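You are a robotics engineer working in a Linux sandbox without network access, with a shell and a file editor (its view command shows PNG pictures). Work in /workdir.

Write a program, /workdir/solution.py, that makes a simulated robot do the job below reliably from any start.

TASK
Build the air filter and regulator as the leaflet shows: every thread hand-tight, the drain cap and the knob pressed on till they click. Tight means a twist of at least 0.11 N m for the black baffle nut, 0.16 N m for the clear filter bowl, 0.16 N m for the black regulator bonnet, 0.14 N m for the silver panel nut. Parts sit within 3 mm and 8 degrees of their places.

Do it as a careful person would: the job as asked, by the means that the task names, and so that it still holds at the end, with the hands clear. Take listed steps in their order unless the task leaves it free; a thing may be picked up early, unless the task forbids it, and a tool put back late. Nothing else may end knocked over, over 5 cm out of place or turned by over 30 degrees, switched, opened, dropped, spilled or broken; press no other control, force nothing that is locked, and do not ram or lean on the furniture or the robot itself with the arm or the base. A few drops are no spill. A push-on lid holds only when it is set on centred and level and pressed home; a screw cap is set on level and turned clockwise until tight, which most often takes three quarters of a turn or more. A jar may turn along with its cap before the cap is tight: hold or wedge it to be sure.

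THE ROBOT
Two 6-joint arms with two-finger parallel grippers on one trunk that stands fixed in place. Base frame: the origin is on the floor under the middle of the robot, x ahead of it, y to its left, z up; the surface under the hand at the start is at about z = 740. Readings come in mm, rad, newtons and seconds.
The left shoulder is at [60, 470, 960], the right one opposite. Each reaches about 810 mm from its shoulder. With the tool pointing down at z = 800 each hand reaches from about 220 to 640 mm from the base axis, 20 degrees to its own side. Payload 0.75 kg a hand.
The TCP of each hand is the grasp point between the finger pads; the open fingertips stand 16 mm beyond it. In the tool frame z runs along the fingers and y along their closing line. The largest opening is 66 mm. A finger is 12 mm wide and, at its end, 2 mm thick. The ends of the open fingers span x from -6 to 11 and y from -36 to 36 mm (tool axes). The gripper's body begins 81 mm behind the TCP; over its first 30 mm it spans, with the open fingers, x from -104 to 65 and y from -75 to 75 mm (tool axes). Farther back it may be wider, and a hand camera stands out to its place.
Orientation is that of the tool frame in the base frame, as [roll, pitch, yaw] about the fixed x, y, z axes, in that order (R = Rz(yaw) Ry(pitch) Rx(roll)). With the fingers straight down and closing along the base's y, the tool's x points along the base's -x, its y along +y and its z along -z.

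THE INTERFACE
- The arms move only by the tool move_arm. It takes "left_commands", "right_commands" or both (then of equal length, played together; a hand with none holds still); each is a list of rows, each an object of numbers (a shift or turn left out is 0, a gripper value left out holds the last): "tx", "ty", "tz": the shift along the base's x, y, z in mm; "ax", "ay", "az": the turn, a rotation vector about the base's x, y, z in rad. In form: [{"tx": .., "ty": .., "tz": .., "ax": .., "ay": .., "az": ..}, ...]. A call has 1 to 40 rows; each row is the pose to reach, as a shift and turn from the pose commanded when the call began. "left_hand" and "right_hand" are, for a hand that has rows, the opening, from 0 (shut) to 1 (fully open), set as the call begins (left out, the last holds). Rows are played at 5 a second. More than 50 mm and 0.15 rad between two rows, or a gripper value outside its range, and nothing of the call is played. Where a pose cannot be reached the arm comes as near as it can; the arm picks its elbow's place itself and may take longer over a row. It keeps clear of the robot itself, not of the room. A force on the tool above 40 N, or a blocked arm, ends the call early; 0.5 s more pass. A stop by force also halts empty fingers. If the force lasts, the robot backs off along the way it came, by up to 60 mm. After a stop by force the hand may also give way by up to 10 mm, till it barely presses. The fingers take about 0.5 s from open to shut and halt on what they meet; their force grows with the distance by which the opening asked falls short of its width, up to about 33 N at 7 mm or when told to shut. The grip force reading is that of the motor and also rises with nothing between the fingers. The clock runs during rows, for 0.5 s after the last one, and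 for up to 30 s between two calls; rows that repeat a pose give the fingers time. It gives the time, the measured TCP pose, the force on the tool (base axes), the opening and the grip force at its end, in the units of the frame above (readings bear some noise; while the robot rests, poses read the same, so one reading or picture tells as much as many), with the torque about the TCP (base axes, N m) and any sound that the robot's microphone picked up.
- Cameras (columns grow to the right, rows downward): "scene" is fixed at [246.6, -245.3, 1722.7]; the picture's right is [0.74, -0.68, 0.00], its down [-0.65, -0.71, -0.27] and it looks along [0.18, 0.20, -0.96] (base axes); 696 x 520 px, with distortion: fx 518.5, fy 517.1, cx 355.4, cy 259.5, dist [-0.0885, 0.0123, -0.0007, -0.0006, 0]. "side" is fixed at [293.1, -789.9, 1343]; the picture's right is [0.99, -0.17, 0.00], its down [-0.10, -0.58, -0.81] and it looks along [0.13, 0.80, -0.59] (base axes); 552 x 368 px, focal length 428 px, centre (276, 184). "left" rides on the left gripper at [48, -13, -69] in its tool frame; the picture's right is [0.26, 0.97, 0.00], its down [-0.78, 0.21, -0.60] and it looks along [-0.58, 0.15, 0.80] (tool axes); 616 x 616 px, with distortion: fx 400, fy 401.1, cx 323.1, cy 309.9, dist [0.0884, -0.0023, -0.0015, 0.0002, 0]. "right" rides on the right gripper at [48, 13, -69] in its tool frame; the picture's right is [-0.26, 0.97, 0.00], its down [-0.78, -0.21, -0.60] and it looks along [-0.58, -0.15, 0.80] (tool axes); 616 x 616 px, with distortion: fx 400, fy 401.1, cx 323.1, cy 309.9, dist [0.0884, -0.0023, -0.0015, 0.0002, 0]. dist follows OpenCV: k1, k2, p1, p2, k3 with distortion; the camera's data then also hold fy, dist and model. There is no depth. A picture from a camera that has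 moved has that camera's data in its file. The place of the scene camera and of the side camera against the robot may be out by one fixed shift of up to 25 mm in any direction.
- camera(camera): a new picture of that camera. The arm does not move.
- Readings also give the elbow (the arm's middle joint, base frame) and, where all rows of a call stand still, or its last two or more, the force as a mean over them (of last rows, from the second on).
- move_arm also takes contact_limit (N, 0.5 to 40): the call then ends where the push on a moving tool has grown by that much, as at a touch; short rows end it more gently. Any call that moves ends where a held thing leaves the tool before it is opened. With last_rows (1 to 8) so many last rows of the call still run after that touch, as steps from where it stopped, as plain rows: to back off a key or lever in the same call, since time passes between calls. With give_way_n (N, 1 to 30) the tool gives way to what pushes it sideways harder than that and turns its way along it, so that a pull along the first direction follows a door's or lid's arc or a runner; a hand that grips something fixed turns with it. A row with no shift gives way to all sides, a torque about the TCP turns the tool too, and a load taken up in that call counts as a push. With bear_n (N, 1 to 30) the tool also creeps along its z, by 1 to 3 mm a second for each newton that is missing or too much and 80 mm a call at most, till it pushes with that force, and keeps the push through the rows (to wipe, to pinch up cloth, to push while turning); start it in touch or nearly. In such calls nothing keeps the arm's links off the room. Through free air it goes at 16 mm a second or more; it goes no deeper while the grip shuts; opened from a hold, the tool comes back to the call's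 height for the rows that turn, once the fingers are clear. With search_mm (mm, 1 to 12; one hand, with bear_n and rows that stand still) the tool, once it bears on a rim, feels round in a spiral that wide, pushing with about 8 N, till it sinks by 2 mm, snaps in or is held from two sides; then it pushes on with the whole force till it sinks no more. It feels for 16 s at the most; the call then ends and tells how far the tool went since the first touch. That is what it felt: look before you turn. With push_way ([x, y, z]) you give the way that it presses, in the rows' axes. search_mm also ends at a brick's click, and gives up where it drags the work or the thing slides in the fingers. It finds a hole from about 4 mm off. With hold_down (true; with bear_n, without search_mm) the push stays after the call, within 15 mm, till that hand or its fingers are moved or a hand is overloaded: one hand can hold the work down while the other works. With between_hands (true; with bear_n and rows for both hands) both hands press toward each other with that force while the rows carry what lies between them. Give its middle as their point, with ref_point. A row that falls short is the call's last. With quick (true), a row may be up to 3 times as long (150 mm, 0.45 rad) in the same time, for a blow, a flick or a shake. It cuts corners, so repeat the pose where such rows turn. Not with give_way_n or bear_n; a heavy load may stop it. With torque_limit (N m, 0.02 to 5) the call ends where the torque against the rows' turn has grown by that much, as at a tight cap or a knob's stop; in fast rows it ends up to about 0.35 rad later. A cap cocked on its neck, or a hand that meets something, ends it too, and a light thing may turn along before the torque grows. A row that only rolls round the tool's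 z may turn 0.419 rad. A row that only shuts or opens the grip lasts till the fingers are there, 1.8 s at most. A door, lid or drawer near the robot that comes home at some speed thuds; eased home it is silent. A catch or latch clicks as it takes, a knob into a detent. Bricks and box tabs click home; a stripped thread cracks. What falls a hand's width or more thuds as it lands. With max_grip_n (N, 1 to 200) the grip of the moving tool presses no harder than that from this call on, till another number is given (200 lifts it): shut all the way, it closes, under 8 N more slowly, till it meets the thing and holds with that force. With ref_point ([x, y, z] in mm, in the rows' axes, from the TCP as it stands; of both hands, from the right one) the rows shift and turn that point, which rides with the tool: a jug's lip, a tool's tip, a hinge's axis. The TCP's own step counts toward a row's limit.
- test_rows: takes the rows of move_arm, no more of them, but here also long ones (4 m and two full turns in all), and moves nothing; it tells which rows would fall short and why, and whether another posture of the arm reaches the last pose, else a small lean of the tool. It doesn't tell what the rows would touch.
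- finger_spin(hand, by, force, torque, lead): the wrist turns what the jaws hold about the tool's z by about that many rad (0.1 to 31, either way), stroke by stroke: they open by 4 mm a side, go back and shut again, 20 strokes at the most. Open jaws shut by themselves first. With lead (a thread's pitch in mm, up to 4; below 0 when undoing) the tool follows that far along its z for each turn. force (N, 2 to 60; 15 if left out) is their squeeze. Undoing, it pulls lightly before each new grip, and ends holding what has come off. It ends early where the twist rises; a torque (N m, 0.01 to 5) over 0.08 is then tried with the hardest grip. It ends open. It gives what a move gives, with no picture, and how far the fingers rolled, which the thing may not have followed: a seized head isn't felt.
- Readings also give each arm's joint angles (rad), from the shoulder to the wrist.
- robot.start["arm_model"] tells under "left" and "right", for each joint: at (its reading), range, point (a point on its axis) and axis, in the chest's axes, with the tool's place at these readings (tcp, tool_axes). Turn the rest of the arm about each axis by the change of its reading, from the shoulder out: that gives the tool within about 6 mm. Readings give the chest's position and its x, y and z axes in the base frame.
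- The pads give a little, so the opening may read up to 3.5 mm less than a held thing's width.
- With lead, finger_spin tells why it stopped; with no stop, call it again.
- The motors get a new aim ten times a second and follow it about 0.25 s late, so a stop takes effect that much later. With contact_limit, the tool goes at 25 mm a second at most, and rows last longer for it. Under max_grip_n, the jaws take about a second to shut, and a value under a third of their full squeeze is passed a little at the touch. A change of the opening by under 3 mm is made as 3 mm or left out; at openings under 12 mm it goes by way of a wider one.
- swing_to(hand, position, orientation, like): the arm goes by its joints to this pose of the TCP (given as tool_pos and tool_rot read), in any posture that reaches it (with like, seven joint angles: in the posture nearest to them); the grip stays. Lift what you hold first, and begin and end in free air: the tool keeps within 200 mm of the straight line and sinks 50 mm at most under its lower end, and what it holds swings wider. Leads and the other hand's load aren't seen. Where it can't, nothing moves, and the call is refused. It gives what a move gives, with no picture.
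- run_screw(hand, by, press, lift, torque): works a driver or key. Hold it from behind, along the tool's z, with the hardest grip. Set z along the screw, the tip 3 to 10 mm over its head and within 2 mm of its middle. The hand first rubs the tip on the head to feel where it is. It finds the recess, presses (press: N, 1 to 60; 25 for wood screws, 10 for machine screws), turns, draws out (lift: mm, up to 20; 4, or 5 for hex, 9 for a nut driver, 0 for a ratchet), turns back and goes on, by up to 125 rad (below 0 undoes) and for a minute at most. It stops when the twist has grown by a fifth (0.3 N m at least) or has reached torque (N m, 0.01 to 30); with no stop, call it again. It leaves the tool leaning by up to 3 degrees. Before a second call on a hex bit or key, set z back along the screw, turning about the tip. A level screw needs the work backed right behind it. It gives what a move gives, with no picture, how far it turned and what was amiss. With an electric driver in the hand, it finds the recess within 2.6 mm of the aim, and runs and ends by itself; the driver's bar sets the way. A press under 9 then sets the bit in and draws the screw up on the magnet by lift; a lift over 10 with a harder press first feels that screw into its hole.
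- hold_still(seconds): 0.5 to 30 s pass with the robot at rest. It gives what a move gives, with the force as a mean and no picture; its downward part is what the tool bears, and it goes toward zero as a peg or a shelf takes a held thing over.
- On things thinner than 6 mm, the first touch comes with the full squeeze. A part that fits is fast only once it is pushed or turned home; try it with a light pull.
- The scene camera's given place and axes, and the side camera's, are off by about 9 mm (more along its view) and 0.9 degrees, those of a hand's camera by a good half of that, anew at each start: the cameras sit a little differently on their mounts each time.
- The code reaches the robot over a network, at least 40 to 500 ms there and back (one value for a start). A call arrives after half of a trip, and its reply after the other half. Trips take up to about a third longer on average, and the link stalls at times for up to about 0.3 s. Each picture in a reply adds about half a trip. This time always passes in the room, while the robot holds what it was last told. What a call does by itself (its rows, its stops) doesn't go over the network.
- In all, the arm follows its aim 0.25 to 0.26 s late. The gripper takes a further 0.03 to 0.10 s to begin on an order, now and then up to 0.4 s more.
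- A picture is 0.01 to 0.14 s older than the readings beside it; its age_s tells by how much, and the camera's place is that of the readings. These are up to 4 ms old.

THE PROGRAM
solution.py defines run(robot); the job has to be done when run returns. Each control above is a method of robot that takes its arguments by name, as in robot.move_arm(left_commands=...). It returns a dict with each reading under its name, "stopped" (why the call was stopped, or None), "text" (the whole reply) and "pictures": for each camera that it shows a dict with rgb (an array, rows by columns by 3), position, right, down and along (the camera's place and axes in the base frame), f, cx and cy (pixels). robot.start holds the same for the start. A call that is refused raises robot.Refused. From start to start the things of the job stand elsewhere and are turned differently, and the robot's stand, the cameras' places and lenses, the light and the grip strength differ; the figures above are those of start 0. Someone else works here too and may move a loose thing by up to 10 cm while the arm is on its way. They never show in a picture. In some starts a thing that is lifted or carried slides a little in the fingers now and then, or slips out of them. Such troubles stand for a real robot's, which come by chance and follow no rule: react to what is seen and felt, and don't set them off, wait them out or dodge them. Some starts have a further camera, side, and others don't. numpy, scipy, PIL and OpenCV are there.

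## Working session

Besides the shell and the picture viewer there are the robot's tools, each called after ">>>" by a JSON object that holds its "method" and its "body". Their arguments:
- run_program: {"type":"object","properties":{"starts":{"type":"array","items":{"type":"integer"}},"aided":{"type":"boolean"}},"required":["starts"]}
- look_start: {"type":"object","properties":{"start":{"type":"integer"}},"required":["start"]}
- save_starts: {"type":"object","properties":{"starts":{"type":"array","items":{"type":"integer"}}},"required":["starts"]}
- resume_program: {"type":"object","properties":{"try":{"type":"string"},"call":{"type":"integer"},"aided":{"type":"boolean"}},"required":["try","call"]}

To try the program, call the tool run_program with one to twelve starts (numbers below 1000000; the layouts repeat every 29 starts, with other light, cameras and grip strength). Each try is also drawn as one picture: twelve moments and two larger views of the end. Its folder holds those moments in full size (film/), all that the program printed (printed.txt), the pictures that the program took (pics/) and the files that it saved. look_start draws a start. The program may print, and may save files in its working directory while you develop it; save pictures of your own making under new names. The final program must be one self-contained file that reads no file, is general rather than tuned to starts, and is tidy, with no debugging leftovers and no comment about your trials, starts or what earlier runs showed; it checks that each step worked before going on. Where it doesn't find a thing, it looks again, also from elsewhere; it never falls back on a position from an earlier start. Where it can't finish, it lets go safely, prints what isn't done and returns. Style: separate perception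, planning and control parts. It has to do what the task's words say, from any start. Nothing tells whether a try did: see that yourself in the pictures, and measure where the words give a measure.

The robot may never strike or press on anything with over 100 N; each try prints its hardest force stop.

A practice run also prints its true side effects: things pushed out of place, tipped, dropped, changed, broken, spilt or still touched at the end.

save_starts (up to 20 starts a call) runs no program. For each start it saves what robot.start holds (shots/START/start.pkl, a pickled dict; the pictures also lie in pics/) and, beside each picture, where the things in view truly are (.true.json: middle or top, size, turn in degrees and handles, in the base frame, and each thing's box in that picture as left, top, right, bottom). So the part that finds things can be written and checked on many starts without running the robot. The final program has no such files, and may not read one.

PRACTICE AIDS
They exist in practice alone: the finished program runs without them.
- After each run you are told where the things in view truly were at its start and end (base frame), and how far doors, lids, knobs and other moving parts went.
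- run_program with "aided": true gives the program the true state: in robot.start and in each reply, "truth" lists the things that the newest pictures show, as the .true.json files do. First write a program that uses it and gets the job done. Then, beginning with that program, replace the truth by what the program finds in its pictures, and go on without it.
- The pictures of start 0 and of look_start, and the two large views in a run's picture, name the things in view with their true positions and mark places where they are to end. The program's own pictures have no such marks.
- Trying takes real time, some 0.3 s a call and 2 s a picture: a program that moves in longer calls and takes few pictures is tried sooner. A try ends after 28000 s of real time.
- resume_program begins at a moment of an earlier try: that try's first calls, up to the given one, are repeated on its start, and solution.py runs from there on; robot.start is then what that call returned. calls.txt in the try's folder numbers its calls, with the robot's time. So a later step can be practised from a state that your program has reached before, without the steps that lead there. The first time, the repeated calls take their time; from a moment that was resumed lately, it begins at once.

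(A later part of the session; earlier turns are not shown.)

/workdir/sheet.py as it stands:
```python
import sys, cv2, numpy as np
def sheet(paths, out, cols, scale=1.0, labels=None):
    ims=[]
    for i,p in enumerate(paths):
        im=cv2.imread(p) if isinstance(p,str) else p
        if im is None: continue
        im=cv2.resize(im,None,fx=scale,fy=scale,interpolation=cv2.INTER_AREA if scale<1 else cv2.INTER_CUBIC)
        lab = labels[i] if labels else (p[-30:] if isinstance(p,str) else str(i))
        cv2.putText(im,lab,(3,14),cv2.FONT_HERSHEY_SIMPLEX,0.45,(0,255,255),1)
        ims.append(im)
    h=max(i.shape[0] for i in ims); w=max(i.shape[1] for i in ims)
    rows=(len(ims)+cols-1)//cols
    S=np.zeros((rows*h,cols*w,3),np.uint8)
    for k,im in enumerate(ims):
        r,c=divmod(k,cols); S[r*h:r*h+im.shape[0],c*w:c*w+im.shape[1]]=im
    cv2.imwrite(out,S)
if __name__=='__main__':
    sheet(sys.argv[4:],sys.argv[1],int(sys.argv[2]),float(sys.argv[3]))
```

View /workdir/v/a.png

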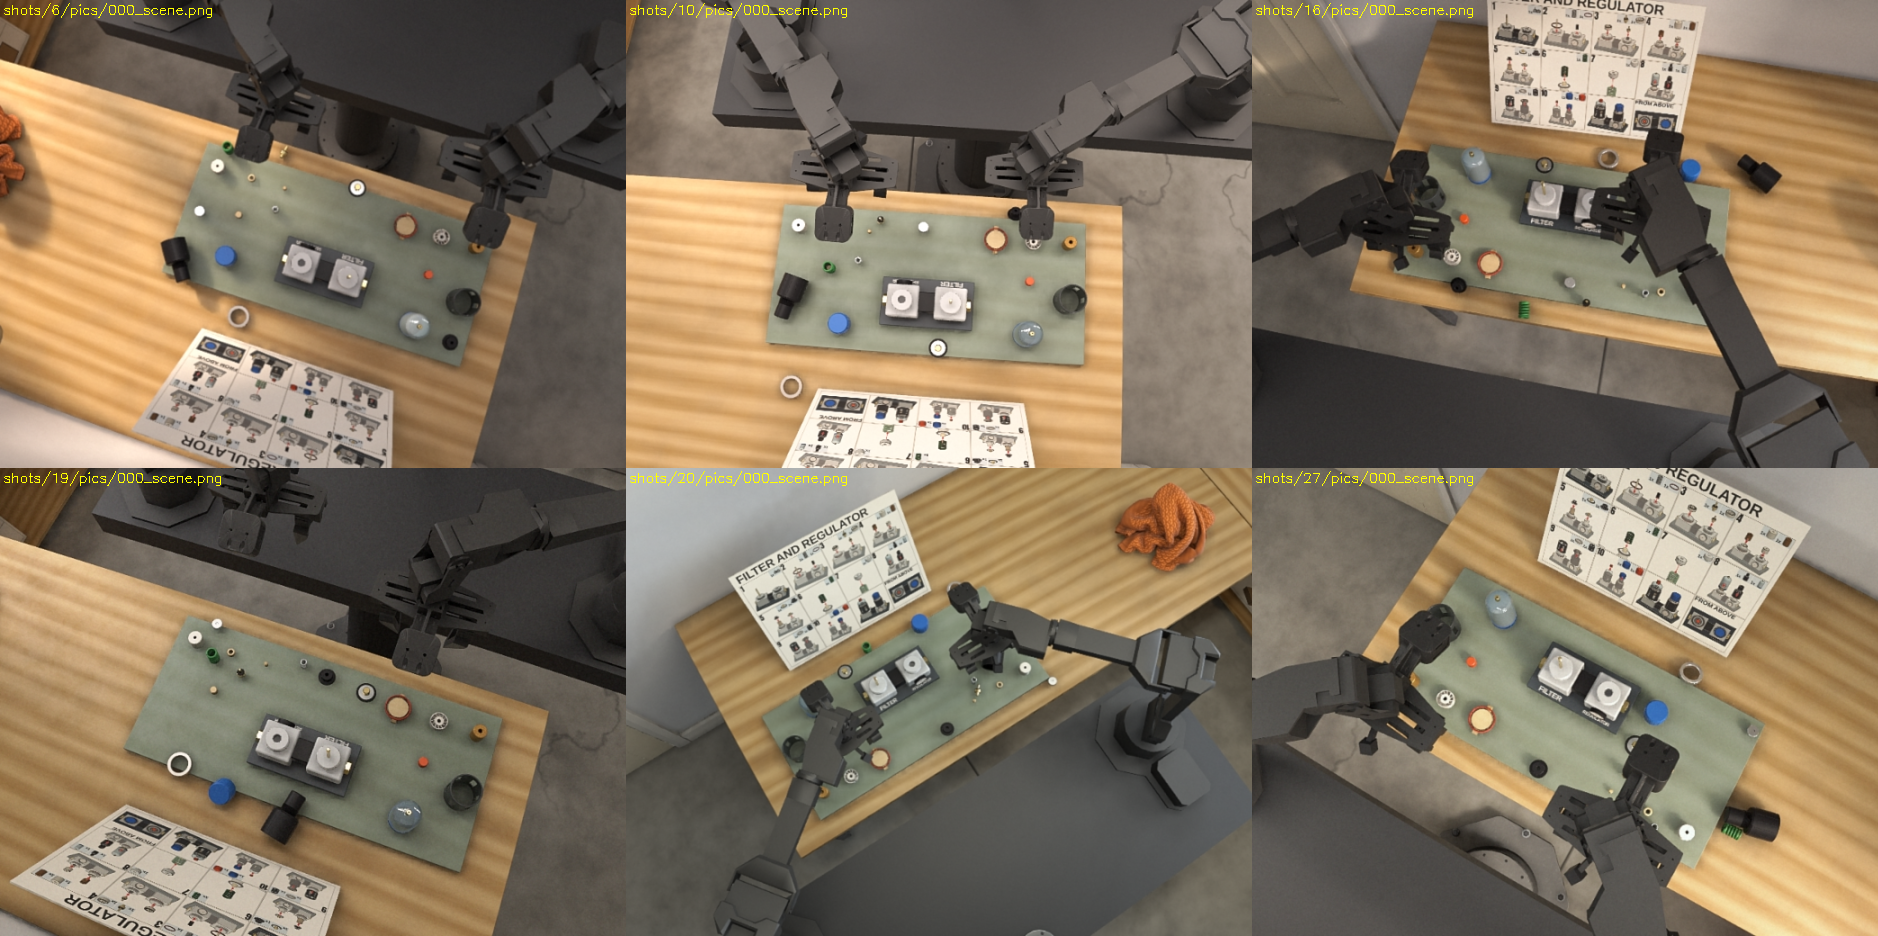

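```bash
cd /workdir; cat > geo.py <<'E'
import numpy as np, cv2, json, glob, pickle
from scipy.spatial.transform import Rotation as Rot
class Cam:
    def __init__(s,p):
        s.pos=np.array(p['position'],float)
        R=np.array([p['right'],p['down'],p['along']],float).T
        u,_,vt=np.linalg.svd(R); s.R=u@vt
        s.K=np.array([[p['f'],0,p['cx']],[0,p.get('fy',p['f']),p['cy']],[0,0,1.]])
        s.dist=np.array(p.get('dist',[0,0,0,0,0]),float)
        s.rgb=p.get('rgb')
    def proj(s,P):
        P=np.asarray(P,float); c=(P.reshape(-1,3)-s.pos)@s.R
        x=c[:,0]/c[:,2]; y=c[:,1]/c[:,2]; r2=x*x+y*y; k1,k2,p1,p2,k3=s.dist
        g=1+k1*r2+k2*r2*r2+k3*r2**3
        u=x*g+2*p1*x*y+p2*(r2+2*x*x); v=y*g+p1*(r2+2*y*y)+2*p2*x*y
        return np.c_[u*s.K[0,0]+s.K[0,2],v*s.K[1,1]+s.K[1,2]].reshape(P.shape[:-1]+(2,))
    def ray(s,uv):
        uv=np.asarray(uv,float)
        n=cv2.undistortPoints(uv.reshape(-1,1,2),s.K,s.dist).reshape(-1,2)
        d=np.c_[n,np.ones(len(n))]@s.R.T
        return (d/np.linalg.norm(d,axis=1,keepdims=True)).reshape(uv.shape[:-1]+(3,))
    def hit(s,uv,z):
        d=s.ray(uv); return s.pos+d*((z-s.pos[2])/d[...,2])[...,None]
    def top(s,z,x0,x1,y0,y1,k=1.5):
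        xs=np.arange(x1,x0,-1/k); ys=np.arange(y1,y0,-1/k)
        X,Y=np.meshgrid(xs,ys,indexing='ij')
        uv=s.proj(np.stack([X,Y,np.full_like(X,z)],-1)).astype(np.float32)
        return cv2.remap(s.rgb,uv[...,0],uv[...,1],cv2.INTER_CUBIC)
def load(path):
    p=json.load(open(path[:-4]+'.json')); p['rgb']=cv2.imread(path)[...,::-1].copy(); return Cam(p)
def truth(s):
    th={}
    for f in glob.glob(f'shots/{s}/pics/*.true.json'):
        for t in json.load(open(f))['things']: th[t['name']]=t
    return th
E
python3 - <<'E'
from geo import *
from sheet import sheet
ims=[];L=[]
for s in (2,4,6,10,19,27):
    c=load(f'shots/{s}/pics/000_scene.png')
    T=json.load(open(f'shots/{s}/pics/000_scene.true.json'))['things']
    P=np.array([t['centre'] for t in T if 'box' in t]); U=np.array([[(t['box'][0]+t['box'][2])/2,(t['box'][1]+t['box'][3])/2] for t in T if 'box' in t])
    from scipy.optimize import least_squares
    p0,R0=c.pos.copy(),c.R.copy()
    def f(x):
        c.pos=p0+x[:3]; c.R=Rot.from_rotvec(x[3:]).as_matrix()@R0
        return np.r_[(c.proj(P)-U).ravel(),x[:3]/15,x[3:]/0.015]
    r=least_squares(f,np.zeros(6),loss='soft_l1'); f(r.x); print(s,r.x.round(3))
    o=np.array(truth(s)['red bowl seal']['centre'][:2])-[345,120]
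    im=c.top(810,250+o[0],700+o[0],-400+o[1],400+o[1],1.15)
    for x in range(250,700,50): cv2.line(im,(0,int((700-x)*1.15)),(2000,int((700-x)*1.15)),(255,255,0) if x==500 else (90,90,90),1)
    for y in range(-400,400,50): cv2.line(im,(int((400-y)*1.15),0),(int((400-y)*1.15),2000),(255,255,0) if y==0 else (90,90,90),1)
    ims.append(im[...,::-1].copy());L.append(f'{s} {o}')
sheet(ims,'v/a.png',2,1,L)
E
```

```text
2 [ 5.0100e-01 -3.6010e+01  1.5457e+01 -5.0000e-03  3.0000e-03 -2.0000e-03]
4 [-4.853e+00  3.616e+00  7.934e+00  7.000e-03  1.000e-03 -7.000e-03]
6 [ 1.1375e+01 -1.3992e+01  1.0271e+01 -1.0000e-03 -6.0000e-03 -1.0000e-03]
10 [-2.2700e+00  1.0267e+01  8.6850e+00  2.0000e-03  7.0000e-03 -6.0000e-03]
19 [ 1.2118e+01  8.4280e+00  2.1841e+01 -1.6000e-02  3.0000e-03  5.0000e-03]
27 [-1.6158e+01 -5.2550e+00  1.5940e+00  1.0000e-02  1.0000e-02  2.0000e-03]
```

View /workdir/v/a.png

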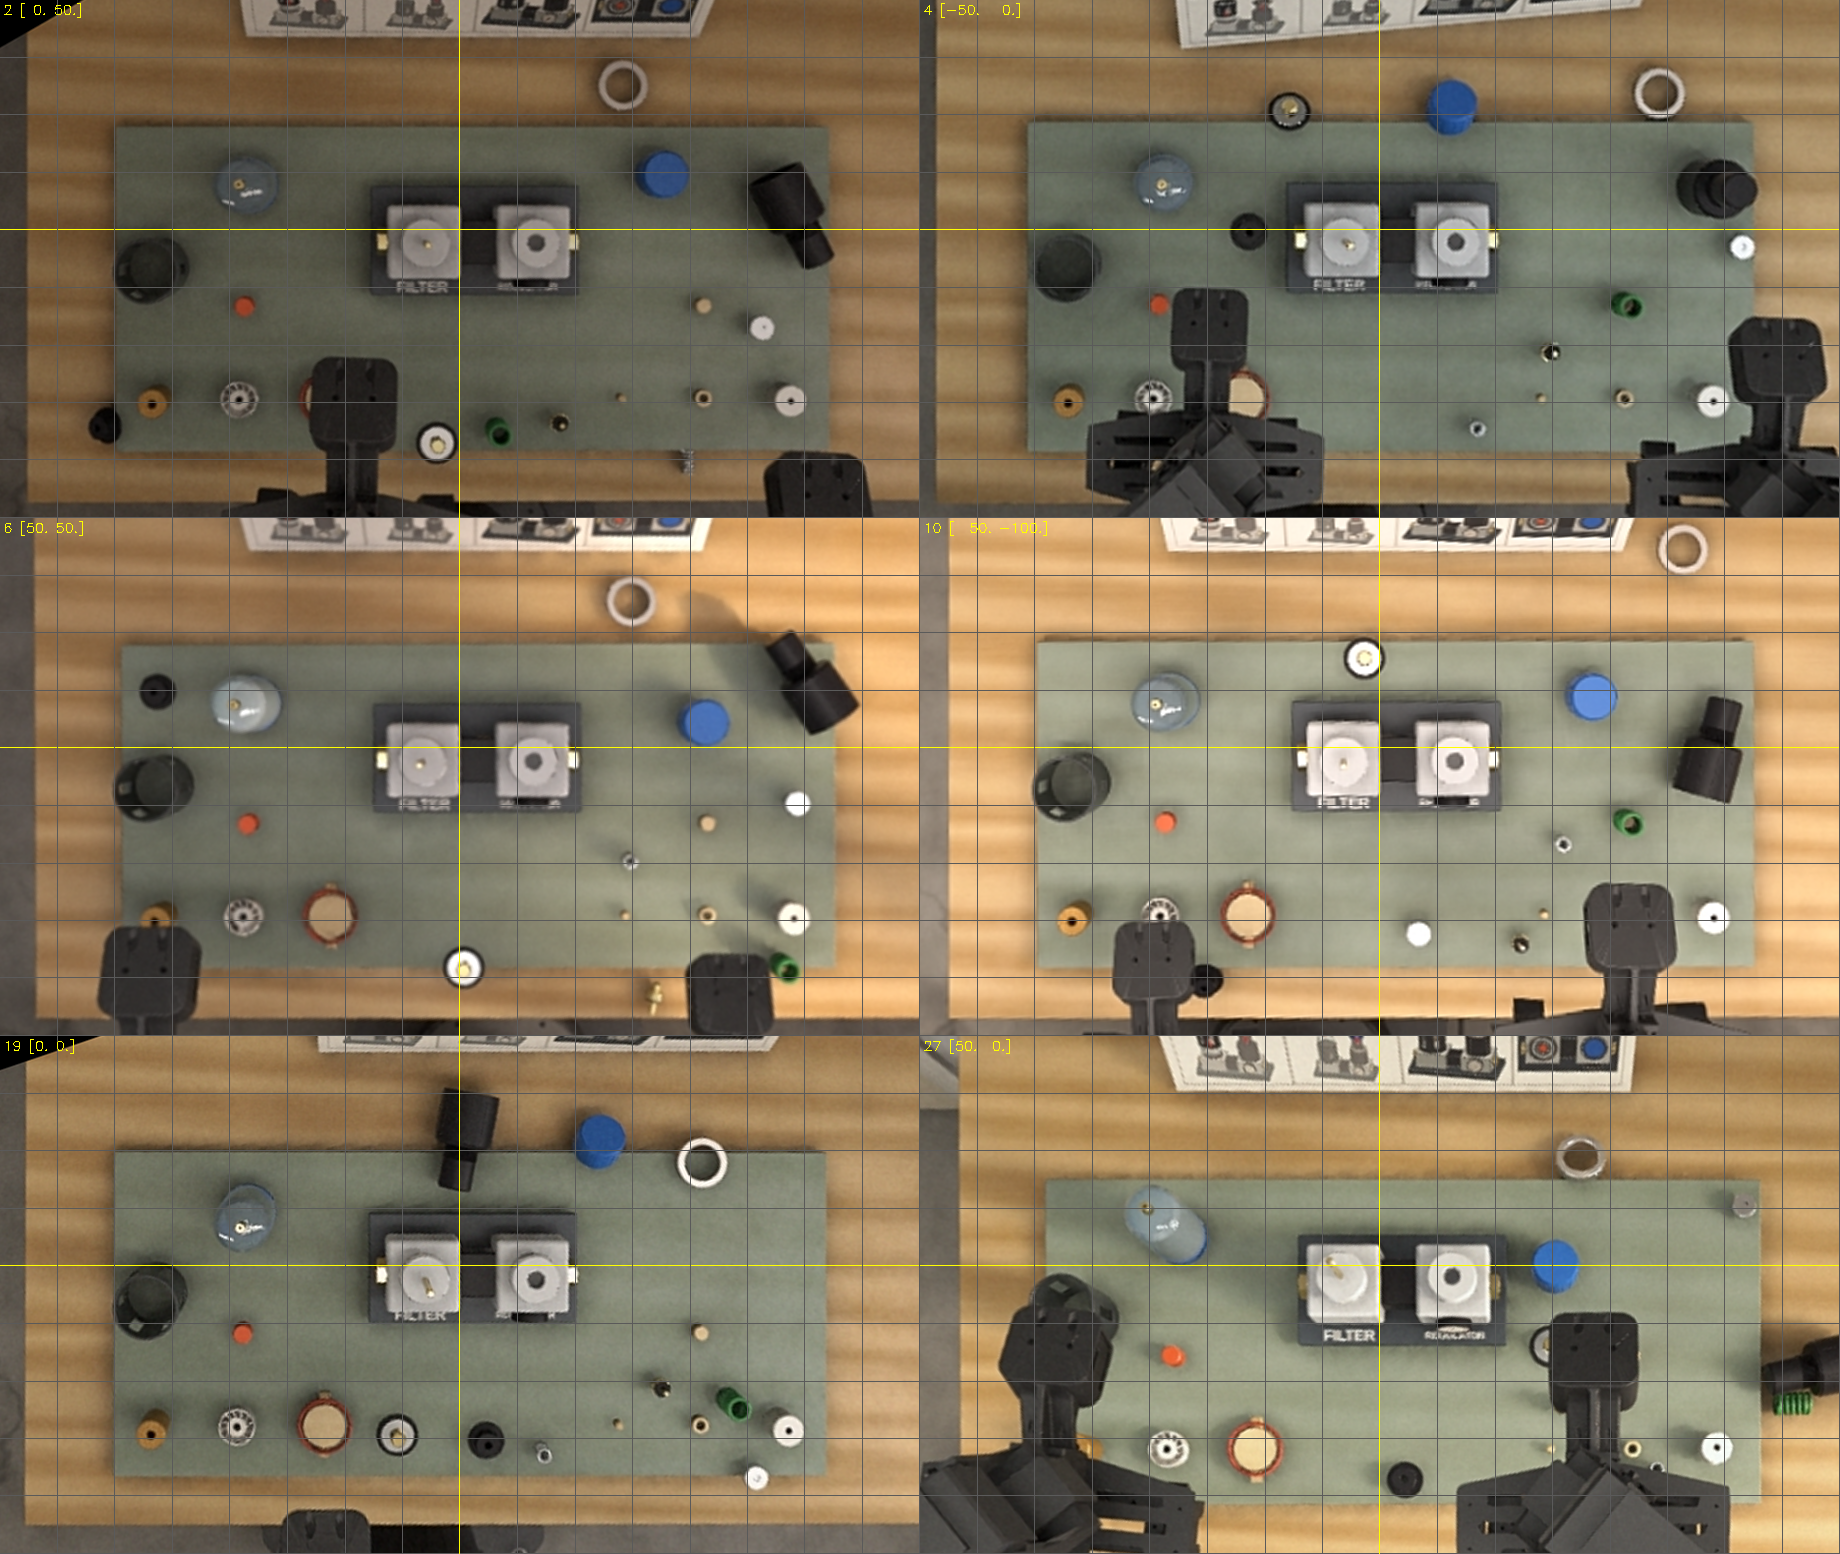

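```bash
cd /workdir
mkdir -p dev; cat > dev/base.py <<'E'
import numpy as np, cv2, json, pickle, time
from scipy.spatial.transform import Rotation as Rot

UPPER, FORE, HAND, BEND = 305.85, 300.0, 199.75, 0.1960
SHOULDER = {'left': np.array([60., 470., 960.]), 'right': np.array([60., -470., 960.])}
SIDE = {'left': -1.0, 'right': 1.0}
def rx(a): c,s=np.cos(a),np.sin(a); return np.array([[1,0,0],[0,c,-s],[0,s,c]])
def ry(a): c,s=np.cos(a),np.sin(a); return np.array([[c,0,s],[0,1,0],[-s,0,c]])
def rz(a): c,s=np.cos(a),np.sin(a); return np.array([[c,-s,0],[s,c,0],[0,0,1]])
def fk(h,q):
    g=SIDE[h]
    R=rz(g*q[0]); p=SHOULDER[h]+R@ry(q[1]+BEND)@[0,0,UPPER]
    R=R@ry(q[1]+q[2]); p=p+R@[0,0,FORE]
    R=R@rz(g*q[3])@ry(q[4])@rz(g*q[5])
    return p+R@[0,0,HAND],R
def ik(h,p,R):
    g=SIDE[h]; w=p-R[:,2]*HAND-SHOULDER[h]; d=np.linalg.norm(w)
    if d>UPPER+FORE-0.5: return None
    az=np.arctan2(w[1],w[0]); r=np.hypot(w[0],w[1])
    b=np.arccos((d*d-UPPER**2-FORE**2)/(2*UPPER*FORE))
    a=np.arctan2(r,w[2])-np.arctan2(FORE*np.sin(b),UPPER+FORE*np.cos(b))
    M=(rz(az)@ry(a+b)).T@R
    q5=np.arccos(np.clip(M[2,2],-1,1)); q4=np.arctan2(M[1,2],M[0,2]); q6=np.arctan2(M[2,1],-M[2,0])
    return np.array([g*az,a-BEND,b+BEND,g*q4,q5,g*q6])
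def toolR(az,tilt,roll=0.):
    return rz(az)@ry(np.pi-tilt)@rz(roll)
def pose(r,h):
    return np.array(r[h+'_tool_pos']), Rot.from_euler('xyz', r[h+'_tool_rot']).as_matrix()
def joints(r,h): return np.delete(np.array(r[h+'_joint angles']),2)
def logm(R): return Rot.from_matrix(R).as_rotvec()
def expm(w): return Rot.from_rotvec(w).as_matrix()
KEYS=('tx','ty','tz','ax','ay','az')
class A:
    def __init__(s, robot):
        s.r=robot; s.last=robot.start; s.log=[]
        s.cmd={h:pose(robot.start,h) for h in ('left','right')}
    def rec(s,kind,r,**k):
        if 'left_tool_pos' in r: s.last=r
        d={a:b for a,b in r.items() if a!='pictures'}
        d['pics']={c:{a:b for a,b in p.items()} for c,p in r.get('pictures',{}).items()}
        d.update(kind=kind,cmd={h:(v[0].copy(),v[1].copy()) for h,v in s.cmd.items()},**k); s.log.append(d); return r
    def path(s,h,poses,**k):
        p0,R0=s.cmd[h]
        rows=[dict(zip(KEYS,map(float,np.r_[p-p0,logm(R@R0.T)]))) for p,R in poses]
        r=s.r.move_arm(**{h+'_commands':rows},**k)
        s.cmd[h]=(np.array(poses[-1][0],float),poses[-1][1])
        if r['stopped'] or 'reach' in r['text']: print('!!',r['stopped'],[l for l in r['text'].split('\n') if 'reach' in l])
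        return s.rec('move',r,hand=h)
    def go(s,h,p,R,step=30,hold=1,**k):
        p0,R0=s.cmd[h]; p=np.array(p,float)
        assert ik(h,p,R) is not None
        d=p-p0; w=logm(R@R0.T)
        n=int(max(np.linalg.norm(d)/step,np.linalg.norm(w)/0.12))+1
        return s.path(h,[(p0+d*(i+1)/n,expm(w*(i+1)/n)@R0) for i in range(n)]+[(p,R)]*hold,**k)
    def goq(s,h,p,R,hold=1,**k):
        q0=ik(h,*s.cmd[h]); q1=ik(h,np.array(p,float),R); assert q1 is not None
        n=2
        while True:
            P=[fk(h,q0+(q1-q0)*i/n) for i in range(n+1)]
            if max(max(np.linalg.norm(a[0]-b[0])/40,np.linalg.norm(logm(a[1]@b[1].T))/0.14) for a,b in zip(P,P[1:]))<1: break
            n+=1
        return s.path(h,P[1:]+[P[-1]]*hold,**k)
    def cam(s,c,**k): return s.rec('cam',s.r.camera(camera=c),at={a:b for a,b in s.last.items() if a!='pictures'},**k)
    def save(s): pickle.dump(s.log,open('log.pkl','wb'))
E
python3 - <<'E'
import sys; sys.path.insert(0,'dev')
from base import *
for s in range(6):
    st=pickle.load(open(f'shots/{s}/start.pkl','rb'))
    for h in ('left','right'):
        p,R=pose(st,h); q=joints(st,h); p2,R2=fk(h,q)
        print((p2-p).round(2),logm(R2@R.T).round(4),(ik(h,p,R)-q).round(4))
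print(toolR(0,0).round(2))
E
cat > dev/e1.py <<'E'
def run(robot):
    a=A(robot)
    # leaflet
    a.goq('left',[250,330,1050],toolR(0,0))
    for y in (-230,-130,-30):
        for x,z,t in ((620,900,0.7),(640,990,0.8)):
            a.goq('right',[x,y,z],toolR(0.25,t))
            a.cam('right')
    a.goq('right',[300,-330,1050],toolR(0,0))
    for y in (50,):
        for x,z,t in ((600,900,0.8),(610,980,0.9)):
            a.goq('left',[x,y,z],toolR(-0.3,t))
            a.cam('left')
    a.goq('left',[250,330,1050],toolR(0,0))
    # dynamics
    rng=np.random.default_rng(0)
    p=np.array([470,-115,900.]); R=toolR(0.7,0.5)
    a.goq('right',p,R)
    for i in range(3):
        a.rec('still',robot.hold_still(seconds=2))
    for ax in range(3):
        for sg in (1,-1):
            for i in range(12):
                p=p.copy(); p[ax]+=sg*2.5
                a.go('right',p,R,hold=0)
    for i in range(40):
        a.go('right',p+rng.normal(0,12,3),expm(rng.normal(0,0.05,3))@R,hold=i%3)
    a.save()
E
cat dev/base.py dev/e1.py > solution.py
```

```text
[-0.39 -0.08 -0.44] [ 0.0007  0.0029 -0.0028] [ 0.0001 -0.0009 -0.0002 -0.0021 -0.0009  0.0026]
[-0.24  0.37  0.  ] [0.0011 0.001  0.0015] [-0.0004 -0.0003  0.0004 -0.0015  0.0001  0.0012]
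[-0.3  -0.09 -0.16] [ 0.0018  0.0003 -0.0004] [-0.0011 -0.0009  0.0008  0.0007 -0.0015 -0.0006]
[-0.31  0.26  0.15] [0.0002 0.0003 0.0025] [-0.0008 -0.0001  0.0006 -0.0004 -0.0006  0.0017]
[-0.24 -0.06 -0.19] [-0.0002  0.0003 -0.0004] [-0.0004  0.0003 -0.0011 -0.0004  0.0007  0.0001]
[-0.63  0.2  -0.28] [0.0011 0.0019 0.0026] [-0.0005  0.0006 -0.0019 -0.0022  0.0012  0.0018]
[-0.29 -0.22 -0.09] [ 0.0008  0.0004 -0.0014] [-0.0008 -0.001   0.0013  0.0001 -0.0013  0.0006]
[-0.17 -0.07 -0.27] [-0.0008  0.0013 -0.0004] [-0.     -0.0005 -0.0003 -0.0002 -0.0008 -0.0004]
[-0.14  0.15 -0.22] [-0.0003  0.0024 -0.0017] [ 0.0009 -0.0002 -0.0005 -0.002  -0.0007  0.0025]
[ 0.25 -0.23  0.18] [0.0014 0.0002 0.    ] [ 0.0014  0.0006 -0.0001 -0.0011  0.0005  0.0013]
[-0.2   0.33  0.74] [ 0.     -0.0008 -0.0015] [-0.0002  0.0017 -0.0002  0.0007 -0.0011  0.0014]
[-0.09  0.31  0.4 ] [ 0.0012 -0.0001  0.0025] [-0.0003  0.0001  0.0012 -0.0008 -0.0005  0.0022]
[[-1.  0.  0.]
 [ 0.  1.  0.]
 [-0.  0. -1.]]
```

>>> {"method": "run_program", "body": {"starts": [0]}}

```text
start 0: the program crashed; ended at 11 s after 11 calls; force stops 0; side effects: none; picture: runs/004_start0/film.png
truly, at the start (base frame, mm): red bowl seal middle [345.0, 70.0, 761.0], turned -90.0 degrees; white swirl vane middle [345.0, 150.0, 758.0], turned -90.0 degrees; bronze filter element middle [345.0, 225.0, 768.0], turned -90.0 degrees; black bowl guard middle [465.0, 225.0, 782.0], turned -90.0 degrees; small valve spring middle [379.0, -295.0, 763.0], turned -123.0 degrees; brass poppet middle [414.0, -179.0, 767.0], turned 104.0 degrees; white valve seat middle [345.0, -350.0, 763.0], turned -90.0 degrees; black diaphragm middle [285.0, -377.0, 755.0], turned -58.0 degrees; green main spring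 middle [308.0, -112.0, 768.0], turned 42.0 degrees; steel spring button middle [562.0, -354.0, 759.0], turned 127.0 degrees; black baffle nut middle [423.0, 87.0, 759.0], turned -124.0 degrees; clear filter bowl middle [540.0, 140.0, 800.0], turned -90.0 degrees; orange drain cap middle [430.0, 145.0, 759.0], turned -90.0 degrees; black regulator bonnet middle [499.0, -386.0, 778.0], turned -69.0 degrees; silver panel nut middle [631.0, -289.0, 745.0], turned -159.0 degrees; blue adjusting knob middle [587.0, -120.0, 767.0], turned -140.0 degrees
truly, at the end (base frame, mm): red bowl seal middle [345.0, 70.0, 761.0], turned -90.0 degrees; white swirl vane middle [345.0, 150.0, 758.0], turned -90.0 degrees; bronze filter element middle [345.0, 225.0, 768.0], turned -90.0 degrees; black bowl guard middle [465.0, 225.0, 782.0], turned -90.0 degrees; small valve spring middle [379.0, -295.0, 763.0], turned -123.0 degrees; brass poppet middle [414.0, -179.0, 767.0], turned 104.0 degrees; white valve seat middle [345.0, -350.0, 763.0], turned -90.0 degrees; black diaphragm middle [285.0, -377.0, 755.0], turned -58.0 degrees; green main spring middle [308.0, -112.0, 768.0], turned 42.0 degrees; steel spring button middle [562.0, -354.0, 759.0], turned 127.0 degrees; black baffle nut middle [423.0, 87.0, 759.0], turned -124.0 degrees; clear filter bowl middle [540.0, 140.0, 800.0], turned -90.0 degrees; orange drain cap middle [430.0, 145.0, 759.0], turned -90.0 degrees; black regulator bonnet middle [499.0, -386.0, 778.0], turned -69.0 degrees; silver panel nut middle [631.0, -289.0, 745.0], turned -159.0 degrees; blue adjusting knob middle [587.0, -120.0, 767.0], turned -140.0 degrees
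Traceback (most recent call last):
  File "solution.py", line 71, in run
    a.goq('right',[x,y,z],toolR(0.25,t))
    ~~~~~^^^^^^^^^^^^^^^^^^^^^^^^^^^^^^^
  File "solution.py", line 56, in goq
    q0=ik(h,*s.cmd[h]); q1=ik(h,np.array(p,float),R); assert q1 is not None
                                                             ^^^^^^^^^^^^^^
AssertionError
```

```bash
cd /workdir; sed -i 's/for y in (-230,-130,-30):/for y,dx in ((-230,0),(-130,-20),(-40,-70)):/; s/a.goq(.right.,\[x,y,z\],toolR(0.25,t))/a.goq("right",[x+dx,y,z],toolR(0.25,t))/; s/((600,900,0.8),(610,980,0.9))/((570,900,0.8),(570,980,0.9))/' dev/e1.py; cat dev/base.py dev/e1.py > solution.py; python3 - <<'E'
import sys; sys.path.insert(0,'dev')
from base import *
for y,dx in ((-230,0),(-130,-20),(-40,-70)):
    for x,z,t in ((620,900,0.7),(640,990,0.8)): print(ik('right',np.array([x+dx,y,z]),toolR(0.25,t)))
for x,z,t in ((570,900,0.8),(570,980,0.9)): print(ik('left',np.array([x,50,z]),toolR(-0.3,t)))
E
```

```text
[ 0.44604555  0.5668993   1.44581443 -0.28960363  0.454962    0.41228135]
[ 0.43415444  0.49081054  1.30637522 -0.24714778  0.56681643  0.33877   ]
[ 0.63835758  0.68163287  1.23839555 -0.44263199  0.60594664  0.67478966]
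[ 0.62607144  0.6186853   1.08811566 -0.41387501  0.71434043  0.58888899]
[ 0.82839235  0.76976368  1.07507265 -0.53790949  0.75789281  0.8719999 ]
[ 0.81593059  0.71794679  0.9115248  -0.52767614  0.86934497  0.77639576]
[ 0.79145369  0.74952296  1.1605893  -0.64874148  0.5947515   0.91771471]
[ 0.80342908  0.63451155  1.14489002 -0.68134255  0.6435014   0.90531834]
```

>>> {"method": "run_program", "body": {"starts": [0]}}

```text
start 0: the program ran to its end; ended at 132 s after 135 calls; force stops 0; side effects: none; picture: runs/005_start0/film.png
truly, at the start (base frame, mm): red bowl seal middle [345.0, 70.0, 761.0], turned -90.0 degrees; white swirl vane middle [345.0, 150.0, 758.0], turned -90.0 degrees; bronze filter element middle [345.0, 225.0, 768.0], turned -90.0 degrees; black bowl guard middle [465.0, 225.0, 782.0], turned -90.0 degrees; small valve spring middle [379.0, -295.0, 763.0], turned -123.0 degrees; brass poppet middle [414.0, -179.0, 767.0], turned 104.0 degrees; white valve seat middle [345.0, -350.0, 763.0], turned -90.0 degrees; black diaphragm middle [285.0, -377.0, 755.0], turned -58.0 degrees; green main spring middle [308.0, -112.0, 768.0], turned 42.0 degrees; steel spring button middle [562.0, -354.0, 759.0], turned 127.0 degrees; black baffle nut middle [423.0, 87.0, 759.0], turned -124.0 degrees; clear filter bowl middle [540.0, 140.0, 800.0], turned -90.0 degrees; orange drain cap middle [430.0, 145.0, 759.0], turned -90.0 degrees; black regulator bonnet middle [499.0, -386.0, 778.0], turned -69.0 degrees; silver panel nut middle [631.0, -289.0, 745.0], turned -159.0 degrees; blue adjusting knob middle [587.0, -120.0, 767.0], turned -140.0 degrees
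truly, at the end (base frame, mm): red bowl seal middle [345.0, 70.0, 761.0], turned -90.0 degrees; white swirl vane middle [345.0, 150.0, 758.0], turned -90.0 degrees; bronze filter element middle [345.0, 225.0, 768.0], turned -90.0 degrees; black bowl guard middle [465.0, 225.0, 782.0], turned -90.0 degrees; small valve spring middle [379.0, -295.0, 763.0], turned -123.0 degrees; brass poppet middle [414.0, -179.0, 767.0], turned 104.0 degrees; white valve seat middle [345.0, -350.0, 763.0], turned -90.0 degrees; black diaphragm middle [285.0, -377.0, 755.0], turned -58.0 degrees; green main spring middle [308.0, -112.0, 768.0], turned 42.0 degrees; steel spring button middle [562.0, -354.0, 759.0], turned 127.0 degrees; black baffle nut middle [423.0, 87.0, 759.0], turned -124.0 degrees; clear filter bowl middle [540.0, 140.0, 800.0], turned -90.0 degrees; orange drain cap middle [430.0, 145.0, 759.0], turned -90.0 degrees; black regulator bonnet middle [499.0, -386.0, 778.0], turned -69.0 degrees; silver panel nut middle [631.0, -289.0, 745.0], turned -159.0 degrees; blue adjusting knob middle [587.0, -120.0, 767.0], turned -140.0 degrees
```

```bash
cd /workdir; ls runs/005_start0 runs/005_start0/pics | grep -v json | tr '\n' ' '; python3 - <<'E'
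from sheet import *
import glob
f=sorted(glob.glob('runs/005_start0/pics/*.png'))[4:]
sheet([cv2.imread(x)[::-1,::-1].copy() for x in f],'v/a.png',3,1,[x[-14:] for x in f])
E
```

```text
runs/005_start0: calls.txt film film.png log.pkl pics printed.txt solution.py  runs/005_start0/pics: 000_left.png 000_right.png 000_scene.png 000_side.png 003_right.png 006_right.png 008_right.png 010_right.png 013_right.png 015_right.png 019_left.png 021_left.png 
```

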